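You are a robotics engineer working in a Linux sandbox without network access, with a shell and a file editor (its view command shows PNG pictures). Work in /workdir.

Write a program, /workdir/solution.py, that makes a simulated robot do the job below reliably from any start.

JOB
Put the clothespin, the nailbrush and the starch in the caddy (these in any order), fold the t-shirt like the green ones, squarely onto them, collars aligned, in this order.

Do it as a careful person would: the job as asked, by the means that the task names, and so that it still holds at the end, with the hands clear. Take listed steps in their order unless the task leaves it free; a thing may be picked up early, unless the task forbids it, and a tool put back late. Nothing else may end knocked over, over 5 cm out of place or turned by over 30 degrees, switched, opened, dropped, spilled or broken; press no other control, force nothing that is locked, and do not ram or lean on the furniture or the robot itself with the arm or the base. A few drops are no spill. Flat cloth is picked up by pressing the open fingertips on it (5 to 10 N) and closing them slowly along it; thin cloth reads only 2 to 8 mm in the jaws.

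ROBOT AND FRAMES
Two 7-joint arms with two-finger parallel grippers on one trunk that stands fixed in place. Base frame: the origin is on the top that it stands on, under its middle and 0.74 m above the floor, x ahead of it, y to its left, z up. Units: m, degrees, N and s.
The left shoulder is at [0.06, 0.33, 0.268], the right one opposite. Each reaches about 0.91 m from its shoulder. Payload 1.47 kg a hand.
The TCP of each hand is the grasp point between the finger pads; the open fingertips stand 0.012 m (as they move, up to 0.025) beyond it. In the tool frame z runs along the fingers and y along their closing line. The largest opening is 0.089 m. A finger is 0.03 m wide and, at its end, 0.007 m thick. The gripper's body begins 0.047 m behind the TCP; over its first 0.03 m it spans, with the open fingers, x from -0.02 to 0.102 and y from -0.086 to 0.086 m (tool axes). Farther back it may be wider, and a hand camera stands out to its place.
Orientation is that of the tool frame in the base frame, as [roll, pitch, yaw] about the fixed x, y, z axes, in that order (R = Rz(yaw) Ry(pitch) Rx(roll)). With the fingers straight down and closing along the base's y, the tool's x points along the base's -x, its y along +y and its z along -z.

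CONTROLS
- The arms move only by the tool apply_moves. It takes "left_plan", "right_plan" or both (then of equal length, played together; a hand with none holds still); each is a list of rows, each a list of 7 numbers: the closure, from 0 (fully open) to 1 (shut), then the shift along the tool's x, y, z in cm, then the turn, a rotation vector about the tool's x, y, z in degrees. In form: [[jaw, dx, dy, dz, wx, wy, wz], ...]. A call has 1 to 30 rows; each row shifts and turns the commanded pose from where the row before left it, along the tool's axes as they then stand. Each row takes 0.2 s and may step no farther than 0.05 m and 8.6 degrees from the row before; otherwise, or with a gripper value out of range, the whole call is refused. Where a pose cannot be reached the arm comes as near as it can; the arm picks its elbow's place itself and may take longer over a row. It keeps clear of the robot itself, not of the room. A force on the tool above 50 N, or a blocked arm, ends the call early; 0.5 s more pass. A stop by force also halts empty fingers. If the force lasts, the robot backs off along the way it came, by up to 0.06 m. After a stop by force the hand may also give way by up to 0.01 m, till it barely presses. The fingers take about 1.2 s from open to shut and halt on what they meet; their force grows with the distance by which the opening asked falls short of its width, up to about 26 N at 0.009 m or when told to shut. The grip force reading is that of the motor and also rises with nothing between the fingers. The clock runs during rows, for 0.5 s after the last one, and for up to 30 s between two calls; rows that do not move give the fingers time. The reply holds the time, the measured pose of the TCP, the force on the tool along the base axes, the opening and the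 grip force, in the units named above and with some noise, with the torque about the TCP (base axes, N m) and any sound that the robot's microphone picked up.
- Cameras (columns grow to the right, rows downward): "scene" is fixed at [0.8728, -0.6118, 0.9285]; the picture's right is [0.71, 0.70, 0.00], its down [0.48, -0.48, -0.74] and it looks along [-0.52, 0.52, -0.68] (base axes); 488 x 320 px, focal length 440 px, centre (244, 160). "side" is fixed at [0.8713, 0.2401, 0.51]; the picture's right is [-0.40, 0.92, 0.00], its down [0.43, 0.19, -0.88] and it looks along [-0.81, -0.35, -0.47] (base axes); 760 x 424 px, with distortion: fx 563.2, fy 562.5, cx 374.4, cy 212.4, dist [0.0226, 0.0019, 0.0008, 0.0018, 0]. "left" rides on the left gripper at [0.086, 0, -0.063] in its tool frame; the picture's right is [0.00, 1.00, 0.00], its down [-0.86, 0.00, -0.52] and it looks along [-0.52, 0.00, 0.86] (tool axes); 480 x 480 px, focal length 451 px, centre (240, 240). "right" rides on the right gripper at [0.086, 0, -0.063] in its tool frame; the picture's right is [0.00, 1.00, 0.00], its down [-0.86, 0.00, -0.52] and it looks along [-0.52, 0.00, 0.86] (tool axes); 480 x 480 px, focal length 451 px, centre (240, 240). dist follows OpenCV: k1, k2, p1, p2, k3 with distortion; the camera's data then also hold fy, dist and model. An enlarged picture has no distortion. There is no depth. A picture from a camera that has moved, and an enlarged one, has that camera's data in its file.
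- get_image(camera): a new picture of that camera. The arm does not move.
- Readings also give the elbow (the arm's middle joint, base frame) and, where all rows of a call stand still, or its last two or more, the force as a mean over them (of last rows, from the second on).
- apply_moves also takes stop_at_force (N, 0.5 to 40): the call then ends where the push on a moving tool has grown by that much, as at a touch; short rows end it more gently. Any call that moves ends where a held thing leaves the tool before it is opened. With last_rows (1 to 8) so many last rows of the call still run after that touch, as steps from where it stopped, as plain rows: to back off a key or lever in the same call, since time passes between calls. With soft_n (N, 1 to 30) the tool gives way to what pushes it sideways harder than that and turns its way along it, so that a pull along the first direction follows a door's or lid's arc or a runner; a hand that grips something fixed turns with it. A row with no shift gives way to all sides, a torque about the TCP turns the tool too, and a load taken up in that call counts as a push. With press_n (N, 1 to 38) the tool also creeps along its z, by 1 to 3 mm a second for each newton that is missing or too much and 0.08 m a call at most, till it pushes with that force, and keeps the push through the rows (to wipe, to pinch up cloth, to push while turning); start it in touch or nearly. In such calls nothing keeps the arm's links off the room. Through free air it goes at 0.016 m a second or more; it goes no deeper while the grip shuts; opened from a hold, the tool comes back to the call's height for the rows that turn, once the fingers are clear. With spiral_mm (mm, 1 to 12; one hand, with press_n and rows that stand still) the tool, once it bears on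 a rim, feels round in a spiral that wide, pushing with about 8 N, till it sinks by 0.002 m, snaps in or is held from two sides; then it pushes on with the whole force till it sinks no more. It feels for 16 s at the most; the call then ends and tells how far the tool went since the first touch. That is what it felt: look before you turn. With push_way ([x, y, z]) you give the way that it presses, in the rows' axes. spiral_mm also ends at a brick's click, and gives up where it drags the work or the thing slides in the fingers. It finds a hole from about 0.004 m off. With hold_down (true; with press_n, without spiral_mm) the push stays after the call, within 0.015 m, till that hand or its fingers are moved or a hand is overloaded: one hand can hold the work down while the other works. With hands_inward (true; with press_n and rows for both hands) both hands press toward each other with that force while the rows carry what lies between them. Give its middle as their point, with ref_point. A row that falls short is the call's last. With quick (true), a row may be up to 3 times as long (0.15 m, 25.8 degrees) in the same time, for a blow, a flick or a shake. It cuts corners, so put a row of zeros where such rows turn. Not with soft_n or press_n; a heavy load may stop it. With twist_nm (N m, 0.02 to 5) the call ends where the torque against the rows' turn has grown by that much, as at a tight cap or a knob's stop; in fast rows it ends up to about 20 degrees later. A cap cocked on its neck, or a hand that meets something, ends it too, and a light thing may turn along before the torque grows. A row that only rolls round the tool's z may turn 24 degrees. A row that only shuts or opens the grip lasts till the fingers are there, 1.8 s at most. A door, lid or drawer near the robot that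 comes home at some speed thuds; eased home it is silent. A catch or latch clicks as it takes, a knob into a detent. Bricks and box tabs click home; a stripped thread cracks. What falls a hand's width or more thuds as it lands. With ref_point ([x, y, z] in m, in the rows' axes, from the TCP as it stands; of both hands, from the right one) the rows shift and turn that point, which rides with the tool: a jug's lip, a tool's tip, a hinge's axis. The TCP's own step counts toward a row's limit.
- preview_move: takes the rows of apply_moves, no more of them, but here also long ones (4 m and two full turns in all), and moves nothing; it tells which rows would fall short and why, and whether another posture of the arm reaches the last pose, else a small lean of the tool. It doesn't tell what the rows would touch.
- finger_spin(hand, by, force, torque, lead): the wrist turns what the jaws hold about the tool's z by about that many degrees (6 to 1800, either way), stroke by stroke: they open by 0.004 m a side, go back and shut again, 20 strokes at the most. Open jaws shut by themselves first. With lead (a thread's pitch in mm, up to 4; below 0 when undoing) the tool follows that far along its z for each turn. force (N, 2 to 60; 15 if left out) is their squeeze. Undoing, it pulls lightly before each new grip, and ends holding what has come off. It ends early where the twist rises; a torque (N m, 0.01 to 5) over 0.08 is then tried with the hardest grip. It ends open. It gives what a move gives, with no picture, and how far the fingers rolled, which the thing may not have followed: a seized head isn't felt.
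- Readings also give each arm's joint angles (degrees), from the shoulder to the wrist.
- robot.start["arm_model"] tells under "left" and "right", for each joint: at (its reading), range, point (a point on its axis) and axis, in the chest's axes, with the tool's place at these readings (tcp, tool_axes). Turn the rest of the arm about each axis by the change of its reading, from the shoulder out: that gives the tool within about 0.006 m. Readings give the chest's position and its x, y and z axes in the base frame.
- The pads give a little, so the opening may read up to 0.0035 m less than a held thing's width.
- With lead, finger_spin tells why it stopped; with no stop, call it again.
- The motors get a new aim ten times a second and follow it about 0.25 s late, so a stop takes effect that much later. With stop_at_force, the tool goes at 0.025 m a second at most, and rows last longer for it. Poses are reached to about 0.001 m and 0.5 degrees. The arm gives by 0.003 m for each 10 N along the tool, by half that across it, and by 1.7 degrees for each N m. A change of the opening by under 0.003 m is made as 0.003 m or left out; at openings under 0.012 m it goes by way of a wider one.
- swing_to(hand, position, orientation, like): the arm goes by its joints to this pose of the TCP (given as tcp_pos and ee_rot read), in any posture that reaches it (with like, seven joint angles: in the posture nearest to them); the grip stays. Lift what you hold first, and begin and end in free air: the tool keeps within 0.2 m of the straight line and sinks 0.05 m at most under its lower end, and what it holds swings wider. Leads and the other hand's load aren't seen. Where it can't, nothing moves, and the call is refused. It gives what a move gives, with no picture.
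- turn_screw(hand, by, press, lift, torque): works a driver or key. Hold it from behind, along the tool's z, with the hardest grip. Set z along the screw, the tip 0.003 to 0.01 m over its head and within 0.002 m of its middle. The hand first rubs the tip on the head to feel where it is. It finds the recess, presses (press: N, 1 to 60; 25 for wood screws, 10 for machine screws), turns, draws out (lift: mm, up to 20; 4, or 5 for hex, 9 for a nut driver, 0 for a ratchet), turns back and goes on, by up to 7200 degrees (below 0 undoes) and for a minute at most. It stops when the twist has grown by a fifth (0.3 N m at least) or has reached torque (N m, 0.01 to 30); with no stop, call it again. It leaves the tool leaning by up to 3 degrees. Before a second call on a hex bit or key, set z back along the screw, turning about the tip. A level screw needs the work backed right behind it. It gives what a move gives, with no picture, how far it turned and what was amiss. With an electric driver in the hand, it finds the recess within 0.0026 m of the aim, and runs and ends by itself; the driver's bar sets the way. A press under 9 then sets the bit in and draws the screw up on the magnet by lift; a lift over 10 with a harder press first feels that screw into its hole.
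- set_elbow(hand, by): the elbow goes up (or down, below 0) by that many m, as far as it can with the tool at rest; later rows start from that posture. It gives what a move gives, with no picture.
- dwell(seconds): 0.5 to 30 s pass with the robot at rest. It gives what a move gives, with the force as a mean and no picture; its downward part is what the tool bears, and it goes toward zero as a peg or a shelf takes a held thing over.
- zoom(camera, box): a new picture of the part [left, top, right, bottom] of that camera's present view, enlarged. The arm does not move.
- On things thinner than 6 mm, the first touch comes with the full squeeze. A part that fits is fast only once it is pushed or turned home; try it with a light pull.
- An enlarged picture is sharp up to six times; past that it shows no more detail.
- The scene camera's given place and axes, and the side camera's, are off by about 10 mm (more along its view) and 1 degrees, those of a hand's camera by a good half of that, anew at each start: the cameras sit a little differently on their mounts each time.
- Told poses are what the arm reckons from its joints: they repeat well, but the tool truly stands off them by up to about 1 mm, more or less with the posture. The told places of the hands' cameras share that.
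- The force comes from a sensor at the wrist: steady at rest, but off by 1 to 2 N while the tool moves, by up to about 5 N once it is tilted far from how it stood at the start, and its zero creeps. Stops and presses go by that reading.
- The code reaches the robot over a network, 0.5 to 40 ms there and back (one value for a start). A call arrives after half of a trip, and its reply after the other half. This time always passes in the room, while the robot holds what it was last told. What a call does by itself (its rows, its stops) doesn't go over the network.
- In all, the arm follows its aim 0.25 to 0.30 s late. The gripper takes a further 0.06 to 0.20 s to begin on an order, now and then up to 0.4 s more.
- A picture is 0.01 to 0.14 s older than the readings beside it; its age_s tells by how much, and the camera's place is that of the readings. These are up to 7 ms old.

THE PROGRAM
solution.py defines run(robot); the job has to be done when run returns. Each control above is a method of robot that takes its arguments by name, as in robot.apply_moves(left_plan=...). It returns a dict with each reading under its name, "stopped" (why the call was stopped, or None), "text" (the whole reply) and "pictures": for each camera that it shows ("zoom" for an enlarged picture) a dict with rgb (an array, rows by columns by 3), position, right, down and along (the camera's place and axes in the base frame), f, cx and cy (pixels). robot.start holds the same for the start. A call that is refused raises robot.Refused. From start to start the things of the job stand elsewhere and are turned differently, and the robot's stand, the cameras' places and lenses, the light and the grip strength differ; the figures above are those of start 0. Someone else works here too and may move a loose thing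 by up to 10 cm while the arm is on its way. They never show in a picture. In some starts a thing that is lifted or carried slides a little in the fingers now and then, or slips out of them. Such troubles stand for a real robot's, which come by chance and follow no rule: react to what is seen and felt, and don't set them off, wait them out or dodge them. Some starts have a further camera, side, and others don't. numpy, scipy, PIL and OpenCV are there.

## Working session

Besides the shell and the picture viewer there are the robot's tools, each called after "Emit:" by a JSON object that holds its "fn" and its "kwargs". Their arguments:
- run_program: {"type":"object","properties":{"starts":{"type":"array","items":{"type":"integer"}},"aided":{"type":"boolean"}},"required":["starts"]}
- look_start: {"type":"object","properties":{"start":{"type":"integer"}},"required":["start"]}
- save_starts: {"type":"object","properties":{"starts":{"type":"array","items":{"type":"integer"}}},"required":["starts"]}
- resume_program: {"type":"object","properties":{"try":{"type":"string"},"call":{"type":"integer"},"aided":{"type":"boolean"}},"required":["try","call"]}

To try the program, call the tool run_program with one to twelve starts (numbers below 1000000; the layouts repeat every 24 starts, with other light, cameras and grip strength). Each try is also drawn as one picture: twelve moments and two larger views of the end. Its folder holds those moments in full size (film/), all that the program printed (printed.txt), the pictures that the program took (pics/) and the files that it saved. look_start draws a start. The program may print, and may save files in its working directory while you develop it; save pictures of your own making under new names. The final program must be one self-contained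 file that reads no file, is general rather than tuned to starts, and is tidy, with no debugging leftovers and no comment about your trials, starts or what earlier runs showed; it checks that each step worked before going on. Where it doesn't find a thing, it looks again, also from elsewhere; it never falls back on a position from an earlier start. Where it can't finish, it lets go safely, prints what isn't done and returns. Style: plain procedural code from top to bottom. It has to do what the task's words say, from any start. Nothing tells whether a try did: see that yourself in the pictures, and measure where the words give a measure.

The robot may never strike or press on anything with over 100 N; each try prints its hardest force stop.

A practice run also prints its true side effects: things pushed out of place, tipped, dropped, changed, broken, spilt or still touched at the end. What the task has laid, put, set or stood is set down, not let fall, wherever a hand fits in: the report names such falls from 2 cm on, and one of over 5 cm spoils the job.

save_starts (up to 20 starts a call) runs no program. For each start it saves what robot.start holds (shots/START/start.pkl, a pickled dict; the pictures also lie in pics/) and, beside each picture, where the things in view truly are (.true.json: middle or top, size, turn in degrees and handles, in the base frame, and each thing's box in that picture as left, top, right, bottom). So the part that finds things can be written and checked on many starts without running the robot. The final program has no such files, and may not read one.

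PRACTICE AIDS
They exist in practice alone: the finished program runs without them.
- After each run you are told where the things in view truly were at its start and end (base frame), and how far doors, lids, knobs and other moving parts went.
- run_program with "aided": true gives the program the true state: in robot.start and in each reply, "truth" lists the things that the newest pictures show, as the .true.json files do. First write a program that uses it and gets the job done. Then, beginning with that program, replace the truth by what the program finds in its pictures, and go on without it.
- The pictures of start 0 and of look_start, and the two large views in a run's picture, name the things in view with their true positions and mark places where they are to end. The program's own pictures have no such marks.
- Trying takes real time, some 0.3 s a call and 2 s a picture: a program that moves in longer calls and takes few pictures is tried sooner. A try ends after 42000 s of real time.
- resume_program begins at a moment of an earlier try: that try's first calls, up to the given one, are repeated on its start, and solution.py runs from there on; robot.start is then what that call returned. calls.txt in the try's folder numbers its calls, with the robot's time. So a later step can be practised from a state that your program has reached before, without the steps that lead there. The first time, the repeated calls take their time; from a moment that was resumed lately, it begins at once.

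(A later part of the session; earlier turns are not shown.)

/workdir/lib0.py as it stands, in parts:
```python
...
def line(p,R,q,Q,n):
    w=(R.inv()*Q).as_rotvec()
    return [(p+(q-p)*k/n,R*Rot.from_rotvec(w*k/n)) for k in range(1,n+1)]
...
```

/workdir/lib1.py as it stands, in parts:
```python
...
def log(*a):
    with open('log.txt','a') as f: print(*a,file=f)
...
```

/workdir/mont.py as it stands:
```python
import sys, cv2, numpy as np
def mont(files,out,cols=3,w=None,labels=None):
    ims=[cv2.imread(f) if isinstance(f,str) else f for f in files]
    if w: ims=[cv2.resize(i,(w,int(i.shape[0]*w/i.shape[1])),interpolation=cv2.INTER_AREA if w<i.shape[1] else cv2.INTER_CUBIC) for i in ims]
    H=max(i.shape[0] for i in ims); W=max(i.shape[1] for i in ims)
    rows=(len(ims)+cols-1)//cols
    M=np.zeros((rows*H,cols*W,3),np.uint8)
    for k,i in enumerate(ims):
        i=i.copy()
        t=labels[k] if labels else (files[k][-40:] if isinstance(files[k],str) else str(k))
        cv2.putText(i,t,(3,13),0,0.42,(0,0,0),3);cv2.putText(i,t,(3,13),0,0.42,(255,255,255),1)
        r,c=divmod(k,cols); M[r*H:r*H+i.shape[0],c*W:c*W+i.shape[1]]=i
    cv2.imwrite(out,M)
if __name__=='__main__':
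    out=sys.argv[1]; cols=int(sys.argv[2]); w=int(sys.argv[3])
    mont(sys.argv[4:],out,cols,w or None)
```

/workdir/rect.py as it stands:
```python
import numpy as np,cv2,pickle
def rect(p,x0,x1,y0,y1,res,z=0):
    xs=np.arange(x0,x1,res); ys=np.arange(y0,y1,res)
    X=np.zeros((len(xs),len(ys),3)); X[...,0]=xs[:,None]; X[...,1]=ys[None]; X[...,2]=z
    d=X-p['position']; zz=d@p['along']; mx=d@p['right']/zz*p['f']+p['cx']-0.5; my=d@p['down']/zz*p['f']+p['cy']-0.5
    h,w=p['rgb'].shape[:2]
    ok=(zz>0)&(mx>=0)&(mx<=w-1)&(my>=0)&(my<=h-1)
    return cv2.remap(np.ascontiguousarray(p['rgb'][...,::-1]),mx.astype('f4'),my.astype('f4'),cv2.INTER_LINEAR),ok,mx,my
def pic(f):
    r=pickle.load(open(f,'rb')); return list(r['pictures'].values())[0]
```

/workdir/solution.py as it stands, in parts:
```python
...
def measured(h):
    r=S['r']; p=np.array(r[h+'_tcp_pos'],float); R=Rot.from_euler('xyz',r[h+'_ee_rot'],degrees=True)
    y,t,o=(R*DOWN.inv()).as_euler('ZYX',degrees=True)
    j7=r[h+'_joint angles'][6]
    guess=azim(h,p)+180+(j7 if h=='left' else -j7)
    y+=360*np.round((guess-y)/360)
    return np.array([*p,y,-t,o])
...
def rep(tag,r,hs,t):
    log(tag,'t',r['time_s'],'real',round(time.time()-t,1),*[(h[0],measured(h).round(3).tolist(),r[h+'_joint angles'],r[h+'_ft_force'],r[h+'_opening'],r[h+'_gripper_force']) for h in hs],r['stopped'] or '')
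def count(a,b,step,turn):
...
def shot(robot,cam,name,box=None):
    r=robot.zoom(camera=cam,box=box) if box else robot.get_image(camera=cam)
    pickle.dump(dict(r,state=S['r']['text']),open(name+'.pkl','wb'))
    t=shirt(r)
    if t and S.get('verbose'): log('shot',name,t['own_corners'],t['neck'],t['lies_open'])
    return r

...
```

Emit:
{"fn": "run_program", "kwargs": {"starts": [2,4,10,14,17,19,20,21,22,23], "aided": true}}

```text
start 2: the program ran to its end; ended at 7 s after 102 calls; force stops 0; side effects: none; picture: runs/005_start2/film.png
truly, at the start (base frame, m): clothespin middle [0.465, -0.269, 0.008], turned 5.0 degrees; line caddy top [0.235, -0.135, 0.004], turned 90.0 degrees; nailbrush middle [0.478, -0.022, 0.012], turned 92.0 degrees; starch middle [0.392, -0.141, 0.013], turned 116.0 degrees; yellow t-shirt middle [0.313, 0.217, 0.024], its own corners (two of the hem, then the upper outer ends) [[0.332, 0.193, 0.001], [0.334, 0.218, 0.001], [0.273, 0.254, 0.001], [0.394, 0.235, 0.007]], the middle of its top edge [0.258, 0.194, 0.01], 24% lying open; caddy middle [0.235, -0.135, 0.021], turned 90.0 degrees
truly, at the end (base frame, m): clothespin middle [0.465, -0.269, 0.008], turned 5.0 degrees; line caddy top [0.235, -0.135, 0.004], turned 90.0 degrees; nailbrush middle [0.478, -0.022, 0.012], turned 92.0 degrees; starch middle [0.392, -0.141, 0.013], turned 116.0 degrees; yellow t-shirt middle [0.313, 0.217, 0.024], its own corners (two of the hem, then the upper outer ends) [[0.332, 0.193, 0.001], [0.334, 0.218, 0.001], [0.273, 0.254, 0.001], [0.394, 0.235, 0.007]], the middle of its top edge [0.258, 0.194, 0.01], 24% lying open

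start 4: the program ran to its end; ended at 7 s after 54 calls; force stops 0; side effects: none; picture: runs/005_start4/film.png
truly, at the start (base frame, m): clothespin middle [0.4, -0.13, 0.008], turned -121.0 degrees; line caddy top [0.235, -0.135, 0.004], turned 90.0 degrees; nailbrush middle [0.44, -0.25, 0.012], turned -106.0 degrees; starch middle [0.39, -0.031, 0.013], turned -115.0 degrees; yellow t-shirt middle [0.259, 0.208, 0.024], its own corners (two of the hem, then the upper outer ends) [[0.276, 0.183, 0.001], [0.279, 0.208, 0.001], [0.22, 0.246, 0.001], [0.34, 0.221, 0.007]], the middle of its top edge [0.202, 0.186, 0.01], 24% lying open; caddy middle [0.235, -0.135, 0.021], turned 90.0 degrees
truly, at the end (base frame, m): clothespin middle [0.4, -0.13, 0.008], turned -121.0 degrees; line caddy top [0.235, -0.135, 0.004], turned 90.0 degrees; nailbrush middle [0.44, -0.25, 0.012], turned -106.0 degrees; starch middle [0.39, -0.031, 0.013], turned -115.0 degrees; yellow t-shirt middle [0.259, 0.208, 0.024], its own corners (two of the hem, then the upper outer ends) [[0.276, 0.183, 0.001], [0.279, 0.208, 0.001], [0.22, 0.246, 0.001], [0.34, 0.221, 0.007]], the middle of its top edge [0.202, 0.186, 0.01], 24% lying open

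start 10: the program ran to its end; ended at 6 s after 6 calls; force stops 0; side effects: none; picture: runs/005_start10/film.png
truly, at the start (base frame, m): clothespin middle [0.463, -0.081, 0.008], turned -114.0 degrees; line caddy top [0.235, -0.135, 0.004], turned 90.0 degrees; nailbrush middle [0.389, 0.045, 0.012], turned 85.0 degrees; starch middle [0.383, -0.246, 0.013], turned -49.0 degrees; yellow t-shirt middle [0.303, 0.274, 0.024], its own corners (two of the hem, then the upper outer ends) [[0.318, 0.247, 0.001], [0.324, 0.271, 0.001], [0.268, 0.315, 0.001], [0.386, 0.279, 0.007]], the middle of its top edge [0.245, 0.258, 0.01], 23% lying open; caddy middle [0.235, -0.135, 0.021], turned 90.0 degrees
truly, at the end (base frame, m): clothespin middle [0.463, -0.081, 0.008], turned -114.0 degrees; line caddy top [0.235, -0.135, 0.004], turned 90.0 degrees; nailbrush middle [0.389, 0.045, 0.012], turned 85.0 degrees; starch middle [0.383, -0.246, 0.013], turned -49.0 degrees; yellow t-shirt middle [0.303, 0.274, 0.024], its own corners (two of the hem, then the upper outer ends) [[0.318, 0.247, 0.001], [0.324, 0.271, 0.001], [0.268, 0.315, 0.001], [0.386, 0.279, 0.007]], the middle of its top edge [0.245, 0.258, 0.01], 23% lying open

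start 14: the program ran to its end; ended at 7 s after 6 calls; force stops 0; side effects: none; picture: runs/005_start14/film.png
truly, at the start (base frame, m): clothespin middle [0.392, -0.18, 0.008], turned -85.0 degrees; line caddy top [0.235, -0.135, 0.004], turned 90.0 degrees; nailbrush middle [0.436, -0.021, 0.012], turned -72.0 degrees; starch middle [0.379, -0.288, 0.013], turned 110.0 degrees; yellow t-shirt middle [0.261, 0.244, 0.024], its own corners (two of the hem, then the upper outer ends) [[0.256, 0.214, 0.001], [0.276, 0.23, 0.001], [0.258, 0.299, 0.001], [0.329, 0.199, 0.007]], the middle of its top edge [0.205, 0.267, 0.01], 23% lying open; caddy middle [0.235, -0.135, 0.021], turned 90.0 degrees
truly, at the end (base frame, m): clothespin middle [0.392, -0.18, 0.008], turned -85.0 degrees; line caddy top [0.235, -0.135, 0.004], turned 90.0 degrees; nailbrush middle [0.436, -0.021, 0.012], turned -72.0 degrees; starch middle [0.379, -0.288, 0.013], turned 110.0 degrees; yellow t-shirt middle [0.261, 0.244, 0.024], its own corners (two of the hem, then the upper outer ends) [[0.256, 0.214, 0.001], [0.276, 0.23, 0.001], [0.258, 0.299, 0.001], [0.329, 0.199, 0.007]], the middle of its top edge [0.205, 0.267, 0.01], 23% lying open

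start 17: the program ran to its end; ended at 6 s after 6 calls; force stops 0; side effects: none; picture: runs/005_start17/film.png
truly, at the start (base frame, m): clothespin middle [0.479, -0.255, 0.008], turned 22.0 degrees; line caddy top [0.294, -0.116, 0.004], turned -150.0 degrees; nailbrush middle [0.424, -0.15, 0.012], turned 96.0 degrees; starch middle [0.485, -0.034, 0.013], turned -36.0 degrees; yellow t-shirt middle [0.306, 0.257, 0.024], its own corners (two of the hem, then the upper outer ends) [[0.307, 0.226, 0.001], [0.323, 0.245, 0.001], [0.293, 0.31, 0.001], [0.381, 0.224, 0.007]], the middle of its top edge [0.246, 0.269, 0.01], 24% lying open; caddy middle [0.294, -0.116, 0.021], turned -150.0 degrees
truly, at the end (base frame, m): clothespin middle [0.479, -0.255, 0.008], turned 22.0 degrees; line caddy top [0.294, -0.116, 0.004], turned -150.0 degrees; nailbrush middle [0.424, -0.15, 0.012], turned 96.0 degrees; starch middle [0.485, -0.034, 0.013], turned -36.0 degrees; yellow t-shirt middle [0.306, 0.257, 0.024], its own corners (two of the hem, then the upper outer ends) [[0.307, 0.226, 0.001], [0.323, 0.245, 0.001], [0.293, 0.31, 0.001], [0.381, 0.224, 0.007]], the middle of its top edge [0.246, 0.269, 0.01], 24% lying open

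start 19: the program ran to its end; ended at 12 s after 9 calls; force stops 0; side effects: none; picture: runs/005_start19/film.png
truly, at the start (base frame, m): clothespin middle [0.428, 0.079, 0.008], turned 162.0 degrees; line caddy top [0.332, -0.141, 0.004], turned 135.0 degrees; nailbrush middle [0.485, -0.053, 0.012], turned 167.0 degrees; starch middle [0.559, -0.137, 0.013], turned 135.0 degrees; yellow t-shirt middle [0.098, 0.135, 0.024], its own corners (two of the hem, then the upper outer ends) [[0.119, 0.112, 0.001], [0.118, 0.138, 0.001], [0.053, 0.166, 0.001], [0.176, 0.161, 0.007]], the middle of its top edge [0.045, 0.104, 0.01], 24% lying open; caddy middle [0.332, -0.141, 0.021], turned 135.0 degrees
truly, at the end (base frame, m): clothespin middle [0.428, 0.079, 0.008], turned 162.0 degrees; line caddy top [0.332, -0.141, 0.004], turned 135.0 degrees; nailbrush middle [0.485, -0.053, 0.012], turned 167.0 degrees; starch middle [0.559, -0.137, 0.013], turned 135.0 degrees; yellow t-shirt middle [0.098, 0.135, 0.024], its own corners (two of the hem, then the upper outer ends) [[0.119, 0.112, 0.001], [0.118, 0.138, 0.001], [0.053, 0.166, 0.001], [0.176, 0.161, 0.007]], the middle of its top edge [0.045, 0.104, 0.01], 24% lying open

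start 20: the program ran to its end; ended at 7 s after 6 calls; force stops 0; side effects: none; picture: runs/005_start20/film.png
truly, at the start (base frame, m): clothespin middle [0.528, -0.174, 0.008], turned 64.0 degrees; line caddy top [0.285, -0.185, 0.004], turned 90.0 degrees; nailbrush middle [0.475, -0.047, 0.012], turned 86.0 degrees; starch middle [0.421, -0.247, 0.013], turned 115.0 degrees; yellow t-shirt middle [0.396, 0.157, 0.024], its own corners (two of the hem, then the upper outer ends) [[0.397, 0.126, 0.001], [0.413, 0.145, 0.001], [0.384, 0.21, 0.001], [0.471, 0.124, 0.007]], the middle of its top edge [0.337, 0.17, 0.01], 23% lying open; caddy middle [0.285, -0.185, 0.021], turned 90.0 degrees
truly, at the end (base frame, m): clothespin middle [0.528, -0.174, 0.008], turned 64.0 degrees; line caddy top [0.285, -0.185, 0.004], turned 90.0 degrees; nailbrush middle [0.475, -0.047, 0.012], turned 86.0 degrees; starch middle [0.421, -0.247, 0.013], turned 115.0 degrees; yellow t-shirt middle [0.396, 0.157, 0.024], its own corners (two of the hem, then the upper outer ends) [[0.397, 0.126, 0.001], [0.413, 0.145, 0.001], [0.384, 0.21, 0.001], [0.471, 0.124, 0.007]], the middle of its top edge [0.337, 0.17, 0.01], 23% lying open

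start 21: the program ran to its end; ended at 6 s after 6 calls; force stops 0; side effects: none; picture: runs/005_start21/film.png
truly, at the start (base frame, m): clothespin middle [0.387, -0.293, 0.008], turned -160.0 degrees; line caddy top [0.361, -0.127, 0.004], turned -12.0 degrees; nailbrush middle [0.526, -0.088, 0.012], turned -139.0 degrees; starch middle [0.497, -0.277, 0.013], turned 78.0 degrees; yellow t-shirt middle [0.347, 0.133, 0.024], its own corners (two of the hem, then the upper outer ends) [[0.356, 0.104, 0.001], [0.367, 0.127, 0.001], [0.321, 0.181, 0.001], [0.429, 0.123, 0.007]], the middle of its top edge [0.287, 0.129, 0.01], 24% lying open; caddy middle [0.361, -0.127, 0.021], turned -12.0 degrees; folded green t-shirt middle [0.336, 0.432, 0.031], turned 107.0 degrees; folded green t-shirt middle [0.334, 0.436, 0.01], turned 104.0 degrees
truly, at the end (base frame, m): clothespin middle [0.387, -0.293, 0.008], turned -160.0 degrees; line caddy top [0.361, -0.127, 0.004], turned -12.0 degrees; nailbrush middle [0.526, -0.088, 0.012], turned -139.0 degrees; starch middle [0.497, -0.277, 0.013], turned 78.0 degrees; yellow t-shirt middle [0.347, 0.133, 0.024], its own corners (two of the hem, then the upper outer ends) [[0.356, 0.104, 0.001], [0.367, 0.127, 0.001], [0.321, 0.181, 0.001], [0.429, 0.123, 0.007]], the middle of its top edge [0.287, 0.129, 0.01], 24% lying open

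start 22: the program ran to its end; ended at 7 s after 6 calls; force stops 0; side effects: none; picture: runs/005_start22/film.png
truly, at the start (base frame, m): clothespin middle [0.464, -0.041, 0.008], turned 76.0 degrees; line caddy top [0.235, -0.185, 0.004], turned 90.0 degrees; nailbrush middle [0.393, -0.077, 0.012], turned 104.0 degrees; starch middle [0.357, -0.236, 0.013], turned 89.0 degrees; yellow t-shirt middle [0.263, 0.177, 0.024], its own corners (two of the hem, then the upper outer ends) [[0.276, 0.15, 0.001], [0.283, 0.173, 0.001], [0.231, 0.222, 0.001], [0.345, 0.176, 0.007]], the middle of its top edge [0.203, 0.167, 0.01], 23% lying open; caddy middle [0.235, -0.185, 0.021], turned 90.0 degrees
truly, at the end (base frame, m): clothespin middle [0.464, -0.041, 0.008], turned 76.0 degrees; line caddy top [0.235, -0.185, 0.004], turned 90.0 degrees; nailbrush middle [0.393, -0.077, 0.012], turned 104.0 degrees; starch middle [0.357, -0.236, 0.013], turned 89.0 degrees; yellow t-shirt middle [0.263, 0.177, 0.024], its own corners (two of the hem, then the upper outer ends) [[0.276, 0.15, 0.001], [0.283, 0.173, 0.001], [0.231, 0.222, 0.001], [0.345, 0.176, 0.007]], the middle of its top edge [0.203, 0.167, 0.01], 23% lying open

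start 23: the program ran to its end; ended at 13 s after 7 calls; force stops 0; side effects: none; picture: runs/005_start23/film.png
truly, at the start (base frame, m): clothespin middle [0.462, -0.244, 0.008], turned 84.0 degrees; line caddy top [0.235, -0.235, 0.004], turned 90.0 degrees; nailbrush middle [0.348, -0.101, 0.012], turned 86.0 degrees; starch middle [0.4, -0.344, 0.013], turned -110.0 degrees; yellow t-shirt middle [0.295, 0.146, 0.024], its own corners (two of the hem, then the upper outer ends) [[0.295, 0.115, 0.001], [0.312, 0.134, 0.001], [0.285, 0.199, 0.001], [0.369, 0.11, 0.007]], the middle of its top edge [0.237, 0.161, 0.01], 23% lying open; caddy middle [0.235, -0.235, 0.021], turned 90.0 degrees
truly, at the end (base frame, m): clothespin middle [0.462, -0.244, 0.008], turned 84.0 degrees; line caddy top [0.235, -0.235, 0.004], turned 90.0 degrees; nailbrush middle [0.348, -0.101, 0.012], turned 86.0 degrees; starch middle [0.4, -0.344, 0.013], turned -110.0 degrees; yellow t-shirt middle [0.295, 0.146, 0.024], its own corners (two of the hem, then the upper outer ends) [[0.295, 0.115, 0.001], [0.312, 0.134, 0.001], [0.285, 0.199, 0.001], [0.369, 0.11, 0.007]], the middle of its top edge [0.237, 0.161, 0.01], 23% lying open
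```

```bash
cd /workdir; python3 - <<'E'
import re
def code(t):
    if 'would fall short' not in t: return '.'
    m=re.search(r'\(row \d+: ([^;]*);',t); return m.group(1)[:28] if m else t[:40]
from collections import defaultdict
T=defaultdict(list)
for l in open('runs/005_start2/log.txt'):
    if l.startswith('near'):
        a=l.split(' ',5); T[(a[1],a[2])].append(f"{a[3]}/{a[4]}:{code(a[5])}")
for k,v in T.items(): print(k,[x for x in v if not x.endswith('.')])
T=defaultdict(list)
for l in open('runs/005_start4/log.txt'):
    if l.startswith('pair'):
        a=l.split(' ',4); T[(a[1],a[2])].append(f"{a[3]}:{code(a[4])}")
    if l.startswith('mast'):
        a=l.split(' ',3); T[('mast',a[1])].append(f"{a[2]}:{code(a[3])}")
for k,v in T.items(): print(k,[x for x in v if not x.endswith('.')])
E
grep -m2 "fall short" runs/005_start4/log.txt; grep -m1 -v "fall short" runs/005_start4/log.txt; grep -h SHORT runs/005*/log.txt | head -3
python3 - <<'E'
from rect import *
from mont import mont
import glob
ims=[];lab=[]
for s in (2,4,10,14,17,19,20,21,22,23):
    best=None
    for f in glob.glob(f'runs/005_start{s}/[LR]?.pkl'):
        p=pic(f); im,ok,mx,my=rect(p,-0.25 if s==19 else -0.1,0.6 if s==19 else 0.75,-0.8,0.95,0.00275)
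        sc=np.where(ok&~((my>320)&((mx<90)|(mx>390))),1000-np.hypot(mx-240,my-240),0)
        if best is None: best=sc*0; M=im*0
        M[sc>best]=im[sc>best]; best=np.maximum(best,sc)
    for x in np.arange(0,0.75,0.1): cv2.line(M,(0,int((x+0.1)/0.00275)),(8,int((x+0.1)/0.00275)),(0,255,255))
    for y in np.arange(-0.8,0.95,0.1): cv2.line(M,(int((y+0.8)/0.00275),300),(int((y+0.8)/0.00275),310 if abs(y)>0.01 else 280),(0,255,255))
    ims.append(M);lab.append(str(s))
ims.append(cv2.imread('shots/19/pics/000_side.png')[:309,:637]); lab.append('19 side')
ims.append(cv2.resize(cv2.imread('shots/19/pics/000_scene.png'),(471,309))); lab.append('19 scene')
mont(ims,'view/a.png',3,None,lab)
E
```

```text
('-45', '0.13') ['60/0:joint 4 at its end (1 is at ', '90/0:joint 4 at its end (1 is at ', '90/25:the arm would meet the robot', '180/0:joint 4 at its end (1 is at ', '270/0:the arm would meet the robot', '270/25:the arm would meet the robot']
('-45', '0.16') ['60/0:joint 4 at its end (1 is at ', '90/0:joint 4 at its end (1 is at ', '180/0:joint 4 at its end (1 is at ', '270/0:joint 4 at its end (1 is at ']
('-45', '0.19') []
('-45', '0.22') []
('0', '0.13') ['60/0:joint 4 at its end (1 is at ', '60/25:the arm would meet the robot', '90/0:joint 4 at its end (1 is at ', '90/25:the arm would meet the robot', '180/0:joint 4 at its end (1 is at ', '270/0:the arm would meet the robot', '270/25:the arm would meet the robot']
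('0', '0.16') ['60/0:joint 4 at its end (1 is at ', '90/0:joint 4 at its end (1 is at ', '180/0:joint 4 at its end (1 is at ', '270/0:joint 4 at its end (1 is at ']
('0', '0.19') []
('0', '0.22') []
('60', '0.13') ['60/0:joint 4 at its end (1 is at ', '90/0:joint 4 at its end (1 is at ', '180/0:joint 4 at its end (1 is at ', '270/0:joint 4 at its end (1 is at ']
('60', '0.16') ['60/0:the arm would meet the robot', '90/0:joint 4 at its end (1 is at ', '180/0:joint 4 at its end (1 is at ', '270/0:joint 4 at its end (1 is at ']
('60', '0.19') []
('60', '0.22') []
('0', '0') ['0.06:the arm would meet the other']
('180', '180') ['0.06:the arm would meet the other']
('270', '90') ['0.06:the arm would meet the other']
('90', '-90') ['0.06:the arm would meet the other']
('315', '45') ['0.06:the arm would meet the other']
('225', '135') ['0.06:the arm would meet the other']
('mast', '0.02') ['0:the arm would meet the robot', '0.05:the arm would meet the robot', '0.1:the arm would meet the robot']
('mast', '0.05') ['0:the arm would meet the robot', '0.05:the arm would meet the robot']
('mast', '0.08') []
('mast', '0.11') []
pair 0 0 0.06 left hand would fall short: row 12 (row 12: the arm would meet the other arm; short by 0.015 m and 0.0 degrees; another posture of the arm reaches the last pose)
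pair 180 180 0.06 left hand would fall short: row 12 (row 12: the arm would meet the other arm; short by 0.011 m and 0.0 degrees; another posture of the arm reaches the last pose)
right ha
SHORT left [  0.401   0.12    0.522   0.    -31.      0.   ] ['left hand out of reach, approached as far as the arm can: row 12 (row 12: joint 1 at its end (1 is at the shoulder); short by 0.034 m and 7.0 degrees)']
SHORT left [  0.401   0.12    0.522   0.    -31.      0.   ] ['left hand out of reach, approached as far as the arm can: row 12 (row 12: the arm is stretched; short by 0.034 m and 7.0 degrees)']
SHORT left [  0.401   0.12    0.522   0.    -31.      0.   ] ['left hand out of reach, approached as far as the arm can: row 12 (row 12: joint 1 at its end (1 is at the shoulder); short by 0.036 m and 8.0 degrees)']
```

View /workdir/view/a.png

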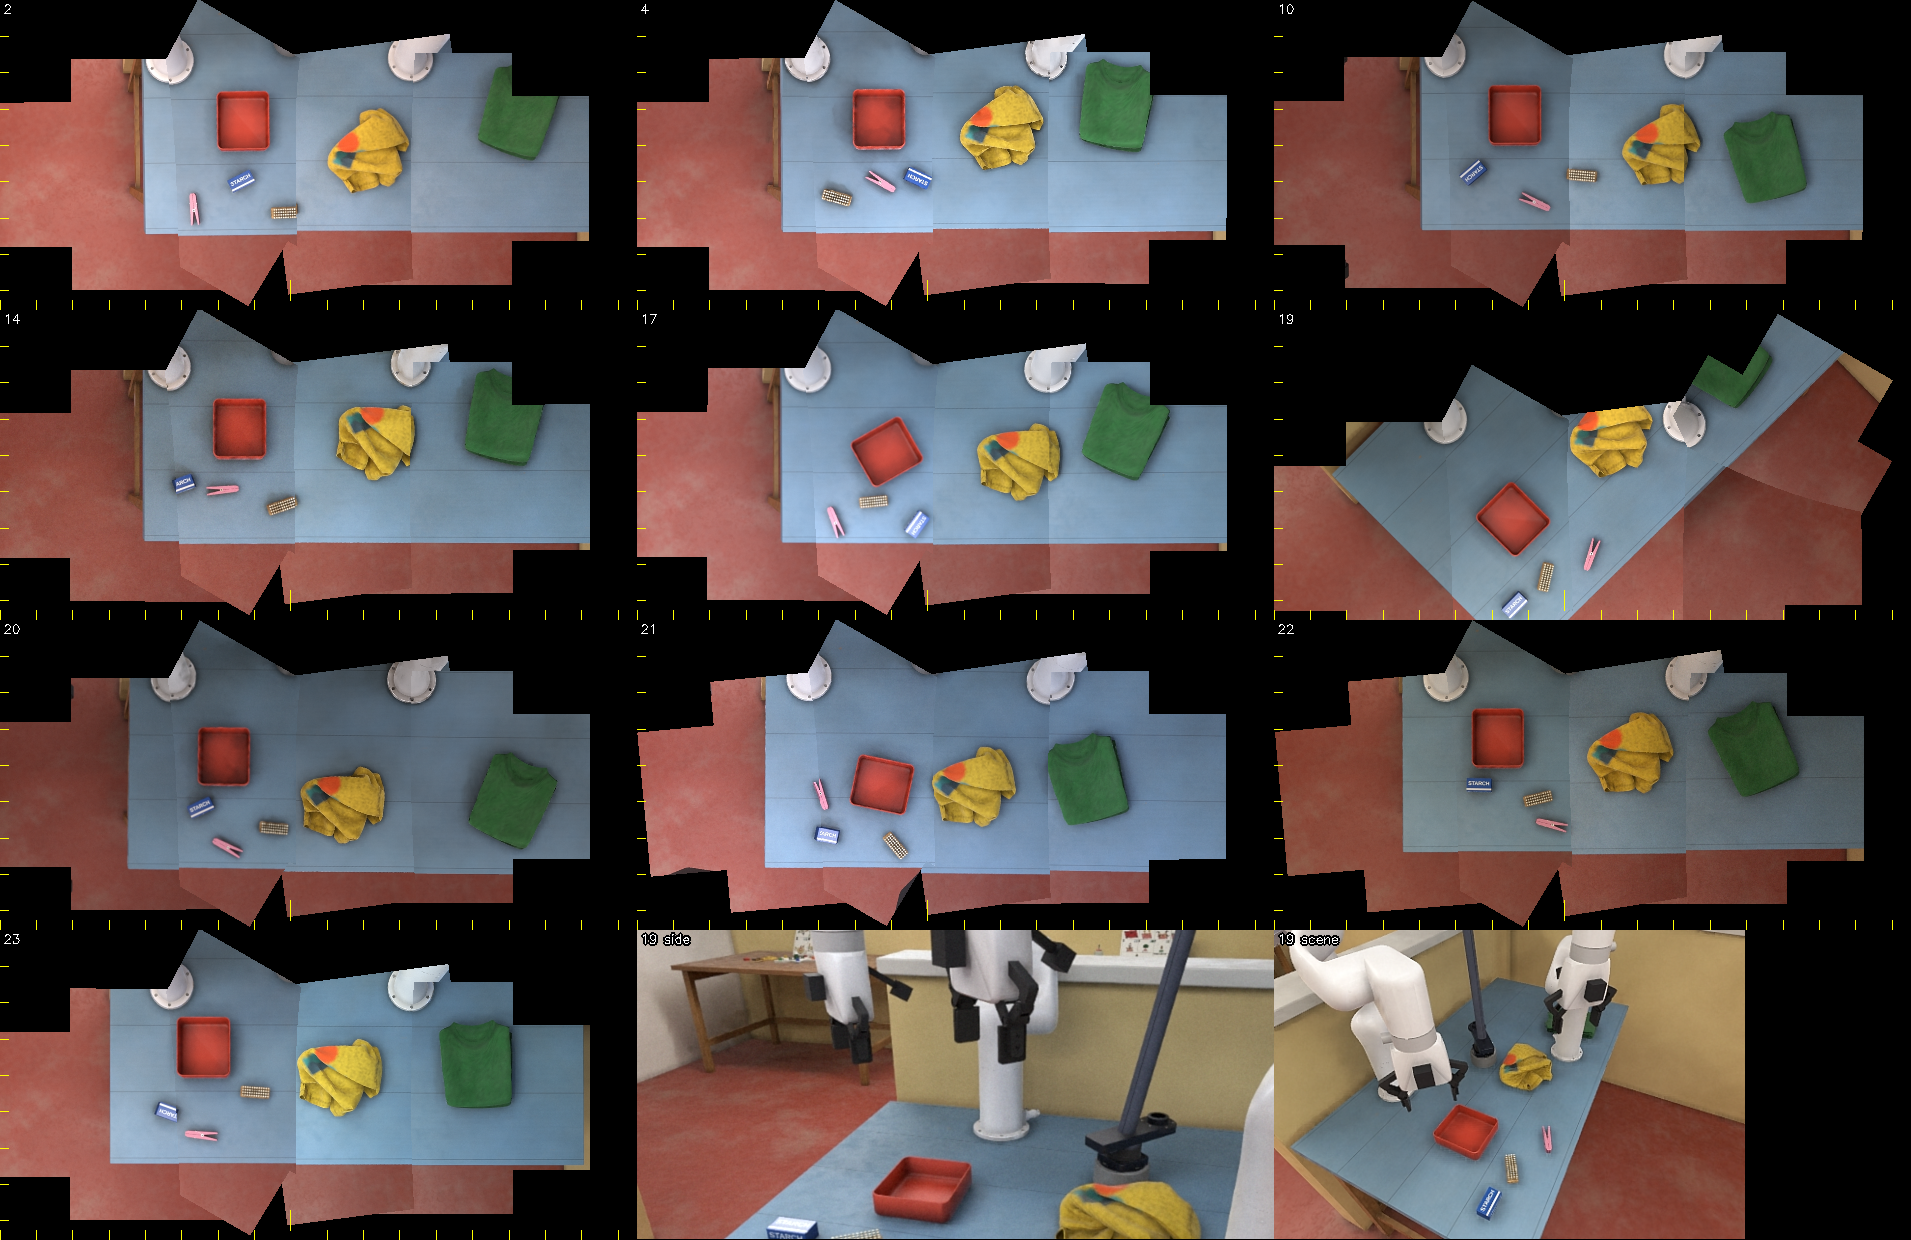

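```bash
cd /workdir
cat > lib2.py <<'E'
import time, pickle, os
import numpy as np, cv2
from scipy.spatial.transform import Rotation as Rot

HANDS=("left","right")
SH={"left":np.array([0.06,0.33]),"right":np.array([0.06,-0.33])}
S={'jaw':{'left':0,'right':0}}
DOWN=Rot.from_euler('xyz',[180,0,180],degrees=True)
def log(*a):
    with open('log.txt','a') as f: print(*a,file=f)
def startno(): return int(os.getcwd().split('start')[-1].split('_')[0])
def turn(s):
    return Rot.from_rotvec([s[5],-s[4],0],degrees=True)*Rot.from_euler('z',s[3],degrees=True)*DOWN
def azim(h,p):
    d=np.array(p[:2])-SH[h]; return np.degrees(np.arctan2(d[1],d[0]))
def note(r):
    S['r']=r
    return r
def now(h):
    r=S['r']; p=np.array(r[h+'_tcp_pos'],float); R=Rot.from_euler('xyz',r[h+'_ee_rot'],degrees=True)
    z=R.apply([0,0,1]); n=np.hypot(z[0],z[1]); l=z[:2]/max(n,1e-9)*np.degrees(np.arctan2(n,-z[2]))
    y=(Rot.from_rotvec([l[1],-l[0],0],degrees=True).inv()*R*DOWN.inv()).as_rotvec(degrees=True)[2]
    j7=r[h+'_joint angles'][6]
    y+=360*np.round((azim(h,p)+180+(j7 if h=='left' else -j7)-y)/360)
    return np.array([*p,y,*l,S['jaw'][h]])
def P(h,p,yaw,jaw,lean=(0,0)):
    a=azim(h,p); return np.array([*p,a+(yaw-a)%360,*lean,jaw],float)
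def eye(h,c,yaw,lean=None,jaw=0):
    if lean is None: lean=-31*np.array([np.cos(np.radians(yaw)),np.sin(np.radians(yaw))])
    s=P(h,c,yaw,jaw,lean); return P(h,np.array(c)-turn(s).apply([0.086,0,-0.063]),yaw,jaw,lean)
def arm(h,s):
    z=turn(s).apply([0,0,1]); sh=np.r_[SH[h],0.268]
    f=s[:3]-0.247*z-sh; u=f-(f@z)*z; w=f-0.076*u/np.linalg.norm(u)
    D=np.linalg.norm(w); e=np.arctan2(w[2],np.hypot(*w[:2]))
    return np.round([D,0.2977*np.cos(e+np.arccos(np.clip((0.2977**2+D*D-0.351**2)/(2*0.2977*D),-1,1))),s[3]-azim(h,s)],3)
def rows_for(s,states):
    rows=[]
    for t in states:
        R=turn(s); Q=turn(t)
        d=R.inv().apply(t[:3]-s[:3])*100; w=(R.inv()*Q).as_rotvec(degrees=True)
        rows.append([float(np.clip(t[6],0,1)),*map(float,d),*map(float,w)]); s=t
    return rows
def rep(tag,r,hs,t):
    log(tag,'t',r['time_s'],'real',round(time.time()-t),*[(h[0],now(h).round(3).tolist(),r[h+'_ft_force'],r[h+'_opening'],r[h+'_gripper_force'],'el',r[h+'_elbow'][0]) for h in hs],r['stopped'] or '',[l for l in r['text'].split('\n') if 'short' in l or 'sound' in l or 'hear' in l] or '')
def play(robot,*legs,tag='go',**kw):
    """legs: dicts hand->state, optional step, n"""
    hs=[h for h in HANDS if any(h in l for l in legs)]
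    cur={h:now(h) for h in hs}; path={h:[] for h in hs}; f=3 if kw.get('quick') else 1
    for l in legs:
        n=l.get('n',1)
        for h in hs:
            d=l.get(h,cur[h])-cur[h]
            n=max(n,int(np.ceil(np.linalg.norm(d[:3])/l.get('step',0.047*f))),int(np.ceil((abs(d[3])+np.linalg.norm(d[4:6]))/(8.2*f))))
        for h in hs:
            b=l.get(h,cur[h])
            path[h]+=[np.r_[(cur[h]+(b-cur[h])*k/n)[:6],b[6]] for k in range(1,n+1)]; cur[h]=b
    N=len(path[hs[0]]); base={h:now(h) for h in hs}
    for a in range(0,N,30):
        t=time.time()
        r=note(robot.apply_moves(**{h+'_plan':rows_for(base[h],path[h][a:a+30]) for h in hs},**kw))
        for h in hs: base[h]=path[h][a:a+30][-1]; S['jaw'][h]=base[h][6]
        rep(f'{tag}({N})',r,hs,t)
        if r['stopped'] or 'short by' in r['text']: break
    return r
def raw(robot,tag='raw',**kw):
    t=time.time()
    r=note(robot.apply_moves(**kw)); hs=[h for h in HANDS if h+'_plan' in kw]
    for h in hs: S['jaw'][h]=kw[h+'_plan'][-1][0]
    rep(tag,r,hs,t)
    return r
def W(s,**kw):
    s=s.copy()
    for k,v in kw.items(): s[['x','y','z','yaw','lx','ly','jaw'].index(k)]=v
    return s
def thing(r,name):
    for t in r.get('truth') or []:
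        if t['name']==name: return t
def shirt(r): return thing(r,'yellow t-shirt')
def shot(robot,cam,name,box=None):
    r=robot.zoom(camera=cam,box=box) if box else robot.get_image(camera=cam)
    S['n']=S.get('n',0)+1
    pickle.dump(dict(r,state={k:v for k,v in S['r'].items() if k not in('pictures','truth')}),open(f"{S['n']:02d}_{name}_{cam}.pkl",'wb'))
    t=shirt(r)
    if t and not box: log('shot',name,cam,t['own_corners'],t['neck'],t['lies_open'],t['top_z'])
    return r
def zoom_at(robot,cam,name,c,half):
    p=robot.start['pictures'].get(cam)
    if p is None: return
    d=np.array(c)-p['position']; z=d@p['along']; u=d@p['right']/z*p['f']+p['cx']; v=d@p['down']/z*p['f']+p['cy']; k=half/z*p['f']
    H,Wd=p['rgb'].shape[:2]
    box=[int(max(0,u-k)),int(max(0,v-k)),int(min(Wd,u+k)),int(min(H,v+k))]
    if box[2]-box[0]>20 and box[3]-box[1]>20:
        try: return shot(robot,cam,name,box)
        except robot.Refused as e: log('refused',e)
def quad(robot,cam,name):
    shot(robot,cam,name)
    for i,b in enumerate(([0,0,240,240],[240,0,480,240],[0,240,240,480],[240,240,480,480],[120,120,360,360])): shot(robot,cam,f'{name}q{i}',b)
E
cat lib2.py > solution.py; cat >> solution.py <<'E'
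J=0.62
def press_close(robot,hs,force,rows=1):
    raw(robot,'press',**{h+'_plan':[[J,0,0,0,0,0,0]]*4+[[j,0,0,0,0,0,0] for j in np.linspace(J,1,rows+1)[1:]] for h in hs},press_n=force)
def truth(robot,name):
    for cam in ('scene','side','left','right'):
        t=shirt(shot(robot,cam,name))
        if t: return t
def both_views(robot,name,c,half):
    zoom_at(robot,'scene',name,c,half); zoom_at(robot,'side',name,c,half)
def stretch_and_lay(robot,d0,d1):
    c=0.13
    yl=now('left')[3]; yr=now('right')[3]
    play(robot,dict(left=W(now('left'),z=max(0.2,now('left')[2])),right=W(now('right'),z=max(0.2,now('right')[2]))),
      dict(left=P('left',[0.42,c+d0/2,0.48],np.clip(yl,60,300),1),right=P('right',[0.42,c-d0/2,0.48],np.clip(yr,70,330),1)),tag='lift')
    d=d0
    while d<d1:
        r=S['r']; f=(r['right_ft_force'][1]-r['left_ft_force'][1])/2
        log('span',round(d,3),'force',f)
        if f>1.3: break
        d+=0.035
        play(robot,dict(left=W(now('left'),y=c+d/2),right=W(now('right'),y=c-d/2)),tag='stretch')
    truth(robot,'held'); both_views(robot,'held',[0.42,c,0.25],0.36); shot(robot,'left','held'); shot(robot,'right','held')
    d-=0.015
    L,R=W(now('left'),y=c+d/2),W(now('right'),y=c-d/2)
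    play(robot,dict(left=W(L,x=0.18,z=0.46,lx=-45),right=W(R,x=0.18,z=0.46,lx=-30)),dict(n=2),
         dict(left=W(L,x=0.3,z=0.22,lx=-25),right=W(R,x=0.3,z=0.22,lx=-20)),
         dict(left=W(L,x=0.45,z=0.09),right=W(R,x=0.45,z=0.09)),dict(left=W(L,x=0.55,z=0.035),right=W(R,x=0.55,z=0.035)),tag='lay')
    L,R=now('left'),now('right')
    play(robot,dict(left=W(L,jaw=0.5),right=W(R,jaw=0.5)),dict(left=W(L,jaw=0.5,z=0.12),right=W(R,jaw=0.5,z=0.12)),tag='release')
    play(robot,dict(left=eye('left',[0.33,c,0.55],np.clip(yl,90,270)),right=P('right',[0.42,-0.25,0.3],R[3],0)),quick=True,tag='look')
    quad(robot,'left','flat'); both_views(robot,'flat',[0.35,c,0],0.36)
def run(robot):
    note(robot.start); k=(startno()-20)//24%12
    t=truth(robot,'start'); c=np.array(t['centre'][:2]); u=np.array(t['own_corners'][3][:2])-c; u/=np.linalg.norm(u); v=np.array([-u[1],u[0]]); a=np.degrees(np.arctan2(u[1],u[0]))
    def at(uv,z): return [*(c+uv[0]*u+uv[1]*v),z]
    if k<6:
        ru,lu,lz,force,ry=[((0.078,-0.066),(-0.08,0.045),0.055,5,90),((0.078,-0.066),(-0.08,0.045),0.055,2,135),((0.078,-0.066),(-0.08,0.045),0.045,0,45),
                   ((0.078,-0.066),(-0.02,0.088),0.05,4,90),((0.078,-0.066),(0.052,0.055),0.05,4,90),((0.074,-0.03),(-0.092,0.04),0.05,4,90)][k]
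        R=P('right',at(ru,0.036),a+ry,J); L=P('left',at(lu,lz),a+(270 if k in(3,4) else 225),J)
        play(robot,dict(left=W(P('left',[0.36,0.35,0.3],L[3],J)),right=W(R,z=0.2,y=R[1]-0.1)),dict(left=W(L,z=0.16,y=L[1]+0.04),right=W(R,z=0.16)),quick=True)
        if k==4:
            play(robot,dict(left=W(L,z=0.16,y=L[1]+0.08),right=R)); press_close(robot,['right'],6)
            play(robot,dict(right=W(R,y=R[1]-0.04,z=0.05,jaw=1,ly=25)),dict(left=W(L,z=0.12)),dict(left=L)); press_close(robot,['left'],force)
        else:
            play(robot,dict(left=L,right=R))
            if force in(5,4): press_close(robot,HANDS,force)
            else:
                press_close(robot,['right'],6)
                if force: press_close(robot,['left'],force)
                else: play(robot,dict(left=W(L,jaw=1)),tag='close')
        shot(robot,'left','pinch'); shot(robot,'right','pinch')
        stretch_and_lay(robot,0.22,0.55)
    else:
        uv,z,ly=[((0.078,-0.066),0.036,90),((0.078,-0.066),0.036,135),((-0.108,0.045),0.04,90),((0.0,-0.095),0.07,180),((0.076,0.027),0.04,90),((0.0,0.085),0.04,180)][k-6]
        L=P('left',at(uv,z),a+ly,J)
        Rl=eye('right',[0.36,-0.36,0.33],90,(0,45))
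        play(robot,dict(left=W(L,z=0.16),right=Rl),quick=True)
        play(robot,dict(left=L)); press_close(robot,['left'],6 if k!=9 else 2)
        shot(robot,'left','pinch')
        play(robot,dict(left=W(L,z=0.2,jaw=1)),dict(left=P('left',[0.4,0.13,0.66],L[3],1,(30,-20))),dict(n=3),tag='hang')
        t=truth(robot,'hang'); shot(robot,'right','hang'); both_views(robot,'hang',[0.4,0.13,0.33],0.38)
        C=np.array(t['own_corners']); i=C[:,2].argmin()
        top=now('left'); zt=top[2]-C[i,2]
        play(robot,dict(left=W(top,y=0.17,z=zt-0.02,lx=15,ly=-10)),dict(left=W(top,y=0.33,z=zt-0.16,lx=0,ly=0),right=eye('right',[0.4,0.0,0.33],90,(0,-10),J)),tag='tail')
        t=truth(robot,'tail'); shot(robot,'right','tail'); q=np.array(t['own_corners'][i]); w=now('left')[:2]-q[:2]; w/=np.linalg.norm(w)
        R=P('right',[*(q[:2]+0.012*w),0.033],90 if k%2 else 180,J)
        play(robot,dict(right=W(R,z=0.1)),dict(right=R)); press_close(robot,['right'],6); shot(robot,'right','pinch')
        if k>6:
            L=now('left')
            play(robot,dict(left=W(L,jaw=0.3),right=W(R,z=0.1,jaw=1)),dict(right=P('right',[0.4,0.13,0.66],R[3],1,(35,45)),left=eye('left',[0.4,0.58,0.33],270,(0,-45))),dict(n=3),tag='hang2')
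            t=truth(robot,'hang2'); shot(robot,'left','hang2'); both_views(robot,'hang2',[0.4,0.13,0.33],0.38)
            C=np.array(t['own_corners']); i=C[:,2].argmin()
            top=now('right'); zt=top[2]-C[i,2]
            play(robot,dict(right=W(top,y=0.1,z=zt-0.02,lx=25,ly=30)),dict(right=W(top,y=-0.04,z=zt-0.16,lx=0,ly=0),left=eye('left',[0.4,0.3,0.33],270,(0,10),J)),tag='tail2')
            t=truth(robot,'tail2'); shot(robot,'left','tail2'); q=np.array(t['own_corners'][i]); w=now('right')[:2]-q[:2]; w/=np.linalg.norm(w)
            L=P('left',[*(q[:2]+0.012*w),0.033],270 if k%2 else 180,J)
            play(robot,dict(left=W(L,z=0.1)),dict(left=L)); press_close(robot,['left'],6); shot(robot,'left','pinch')
        stretch_and_lay(robot,min(0.45,zt-0.08),zt+0.02)
E
python3 - <<'E'
from lib2 import *
for h,s in (('right',eye('right',[0.36,-0.36,0.33],90,(0,45))),('left',P('left',[0.4,0.13,0.66],90,1,(30,-20))),('right',eye('right',[0.4,0.0,0.33],90,(0,-10))),('right',P('right',[0.4,0.13,0.66],90,1,(35,45))),('left',eye('left',[0.4,0.58,0.33],270,(0,-45))),('left',P('left',[0.18,0.33,0.46],200,1,(-45,0))),('left',P('left',[0.18,0.38,0.46],200,1,(-45,0))),('right',P('right',[0.18,-0.07,0.46],100,1,(-30,0))),('left',P('left',[0.3,0.33,0.22],200,1,(-25,0))),('left',eye('left',[0.33,0.13,0.55],90)),('left',eye('left',[0.33,0.13,0.55],200)),('left',eye('left',[0.33,0.13,0.55],270)),('right',P('right',[0.42,0.02,0.48],100,1)),('left',eye('left',[0.4,0.3,0.33],270,(0,10)))):
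    print(h,s.round(2),arm(h,s))
E
```

```text
right [ 0.36 -0.25  0.35 90.    0.   45.    0.  ] [ 0.348 -0.091 75.899]
left [  0.4    0.13   0.66  90.    30.   -20.     1.  ] [ 5.78000e-01 -5.40000e-02  1.20466e+02]
right [ 4.0e-01  7.0e-02  2.5e-01  9.0e+01  0.0e+00 -1.0e+01  0.0e+00] [ 0.541  0.136 40.101]
right [ 0.4   0.13  0.66 90.   35.   45.    1.  ] [5.6500e-01 1.4000e-02 3.6469e+01]
left [  0.4    0.47   0.35 270.     0.   -45.     0.  ] [4.85000e-01 6.00000e-02 2.46954e+02]
left [ 1.8e-01  3.3e-01  4.6e-01  2.0e+02 -4.5e+01  0.0e+00  1.0e+00] [ 4.68e-01 -2.00e-03  2.00e+02]
left [ 1.8e-01  3.8e-01  4.6e-01  2.0e+02 -4.5e+01  0.0e+00  1.0e+00] [ 4.6800e-01 -1.7000e-02  1.7738e+02]
right [ 1.8e-01 -7.0e-02  4.6e-01  1.0e+02 -3.0e+01  0.0e+00  1.0e+00] [ 5.0800e-01 -2.9000e-02  3.4775e+01]
left [  0.3    0.33   0.22 200.   -25.     0.     1.  ] [ 3.45e-01 -6.60e-02  2.00e+02]
left [  0.33   0.17   0.45  90.    -0.   -31.     0.  ] [  0.427  -0.124 120.451]
left [2.900e-01 1.200e-01 4.500e-01 2.000e+02 2.913e+01 1.060e+01 0.000e+00] [ 4.320e-01 -1.160e-01  2.428e+02]
left [3.3e-01 9.0e-02 4.5e-01 2.7e+02 0.0e+00 3.1e+01 0.0e+00] [5.71000e-01 6.80000e-02 3.11784e+02]
right [4.2e-01 2.0e-02 4.8e-01 1.0e+02 0.0e+00 0.0e+00 1.0e+00] [ 0.626  0.133 55.807]
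left [4.0e-01 2.3e-01 2.5e-01 2.7e+02 0.0e+00 1.0e+01 0.0e+00] [ 3.7500e-01 -5.1000e-02  2.8697e+02]
```

```bash
cd /workdir; sed -i "s/eye('left',\[0.33,c,0.55\],np.clip(yl,90,270))/eye('left',[0.33,c,0.58],270)/" solution.py; cat > mock0.py <<'E'
# crude kinematic mock to catch code errors
import pickle,json,sys,os,numpy as np,importlib.util
from scipy.spatial.transform import Rotation as Rot
class Robot:
    class Refused(Exception): pass
    def __init__(s,n):
        s.start=pickle.load(open(f'/workdir/shots/{n}/start.pkl','rb')); s.T=json.load(open(f'/workdir/shots/{n}/pics/000_scene.true.json'))['things']
        s.r={k:v for k,v in s.start.items() if k not in('pictures','arm_model')}; s.start['truth']=s.T; s.t=0
        s.y={h:0. for h in('left','right')}
    def apply_moves(s,**kw):
        n=0
        for h in('left','right'):
            if h+'_plan' not in kw: continue
            p=np.array(s.r[h+'_tcp_pos']); R=Rot.from_euler('xyz',s.r[h+'_ee_rot'],degrees=True); f=3 if kw.get('quick') else 1
            rows=kw[h+'_plan']; assert 1<=len(rows)<=30 and (not n or n==len(rows)); n=len(rows); q=list(s.r[h+'_joint angles'])
            az=lambda p:np.degrees(np.arctan2(p[1]-(0.33 if h=='left' else -0.33),p[0]-0.06))
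            for r in rows:
                assert 0<=r[0]<=1 and np.linalg.norm(r[1:4])<=5*f and np.linalg.norm(r[4:])<=8.6*f,r
                a=az(p); p=p+R.apply(r[1:4])/100; R=R*Rot.from_rotvec(r[4:],degrees=True); q[6]+=(r[6]+az(p)-a)*(-1 if h=='left' else 1)
                if abs(q[6])>178: print('J7',h,q[6],p)
            s.r[h+'_tcp_pos']=p.tolist(); s.r[h+'_ee_rot']=R.as_euler('xyz',degrees=True).tolist(); s.r[h+'_joint angles']=q
        s.t+=0.5+0.2*n; s.r['time_s']=round(s.t,1)
        return dict(s.r,pictures={},truth=s.T)
    def get_image(s,camera): return dict(pictures={camera:s.start['pictures'][camera]},truth=s.T)
    def zoom(s,camera,box): return dict(pictures={'zoom':s.start['pictures'][camera]},truth=s.T)
    def dwell(s,seconds): s.t+=seconds; return dict(s.r,pictures={},truth=s.T)
if __name__=='__main__':
    for k in map(int,sys.argv[2:]):
        d=f'/tmp/m_start{k}'; os.system(f'rm -rf {d}'); os.makedirs(d); os.chdir(d)
        sp=importlib.util.spec_from_file_location('sol','/workdir/solution.py'); m=importlib.util.module_from_spec(sp); sp.loader.exec_module(m)
        r=Robot(int(sys.argv[1])); m.run(r); print(k,'ok',r.t)
E
python3 mock0.py 15 20 44 68 92 116 140 164 188 212 236 260 284
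```

```text
20 ok 23.099999999999998
44 ok 24.2
68 ok 23.399999999999995
92 ok 22.899999999999995
116 ok 26.499999999999996
140 ok 23.099999999999998
164 ok 33.599999999999994
188 ok 43.000000000000014
212 ok 48.100000000000016
236 ok 41.800000000000004
260 ok 47.90000000000002
284 ok 42.2
```

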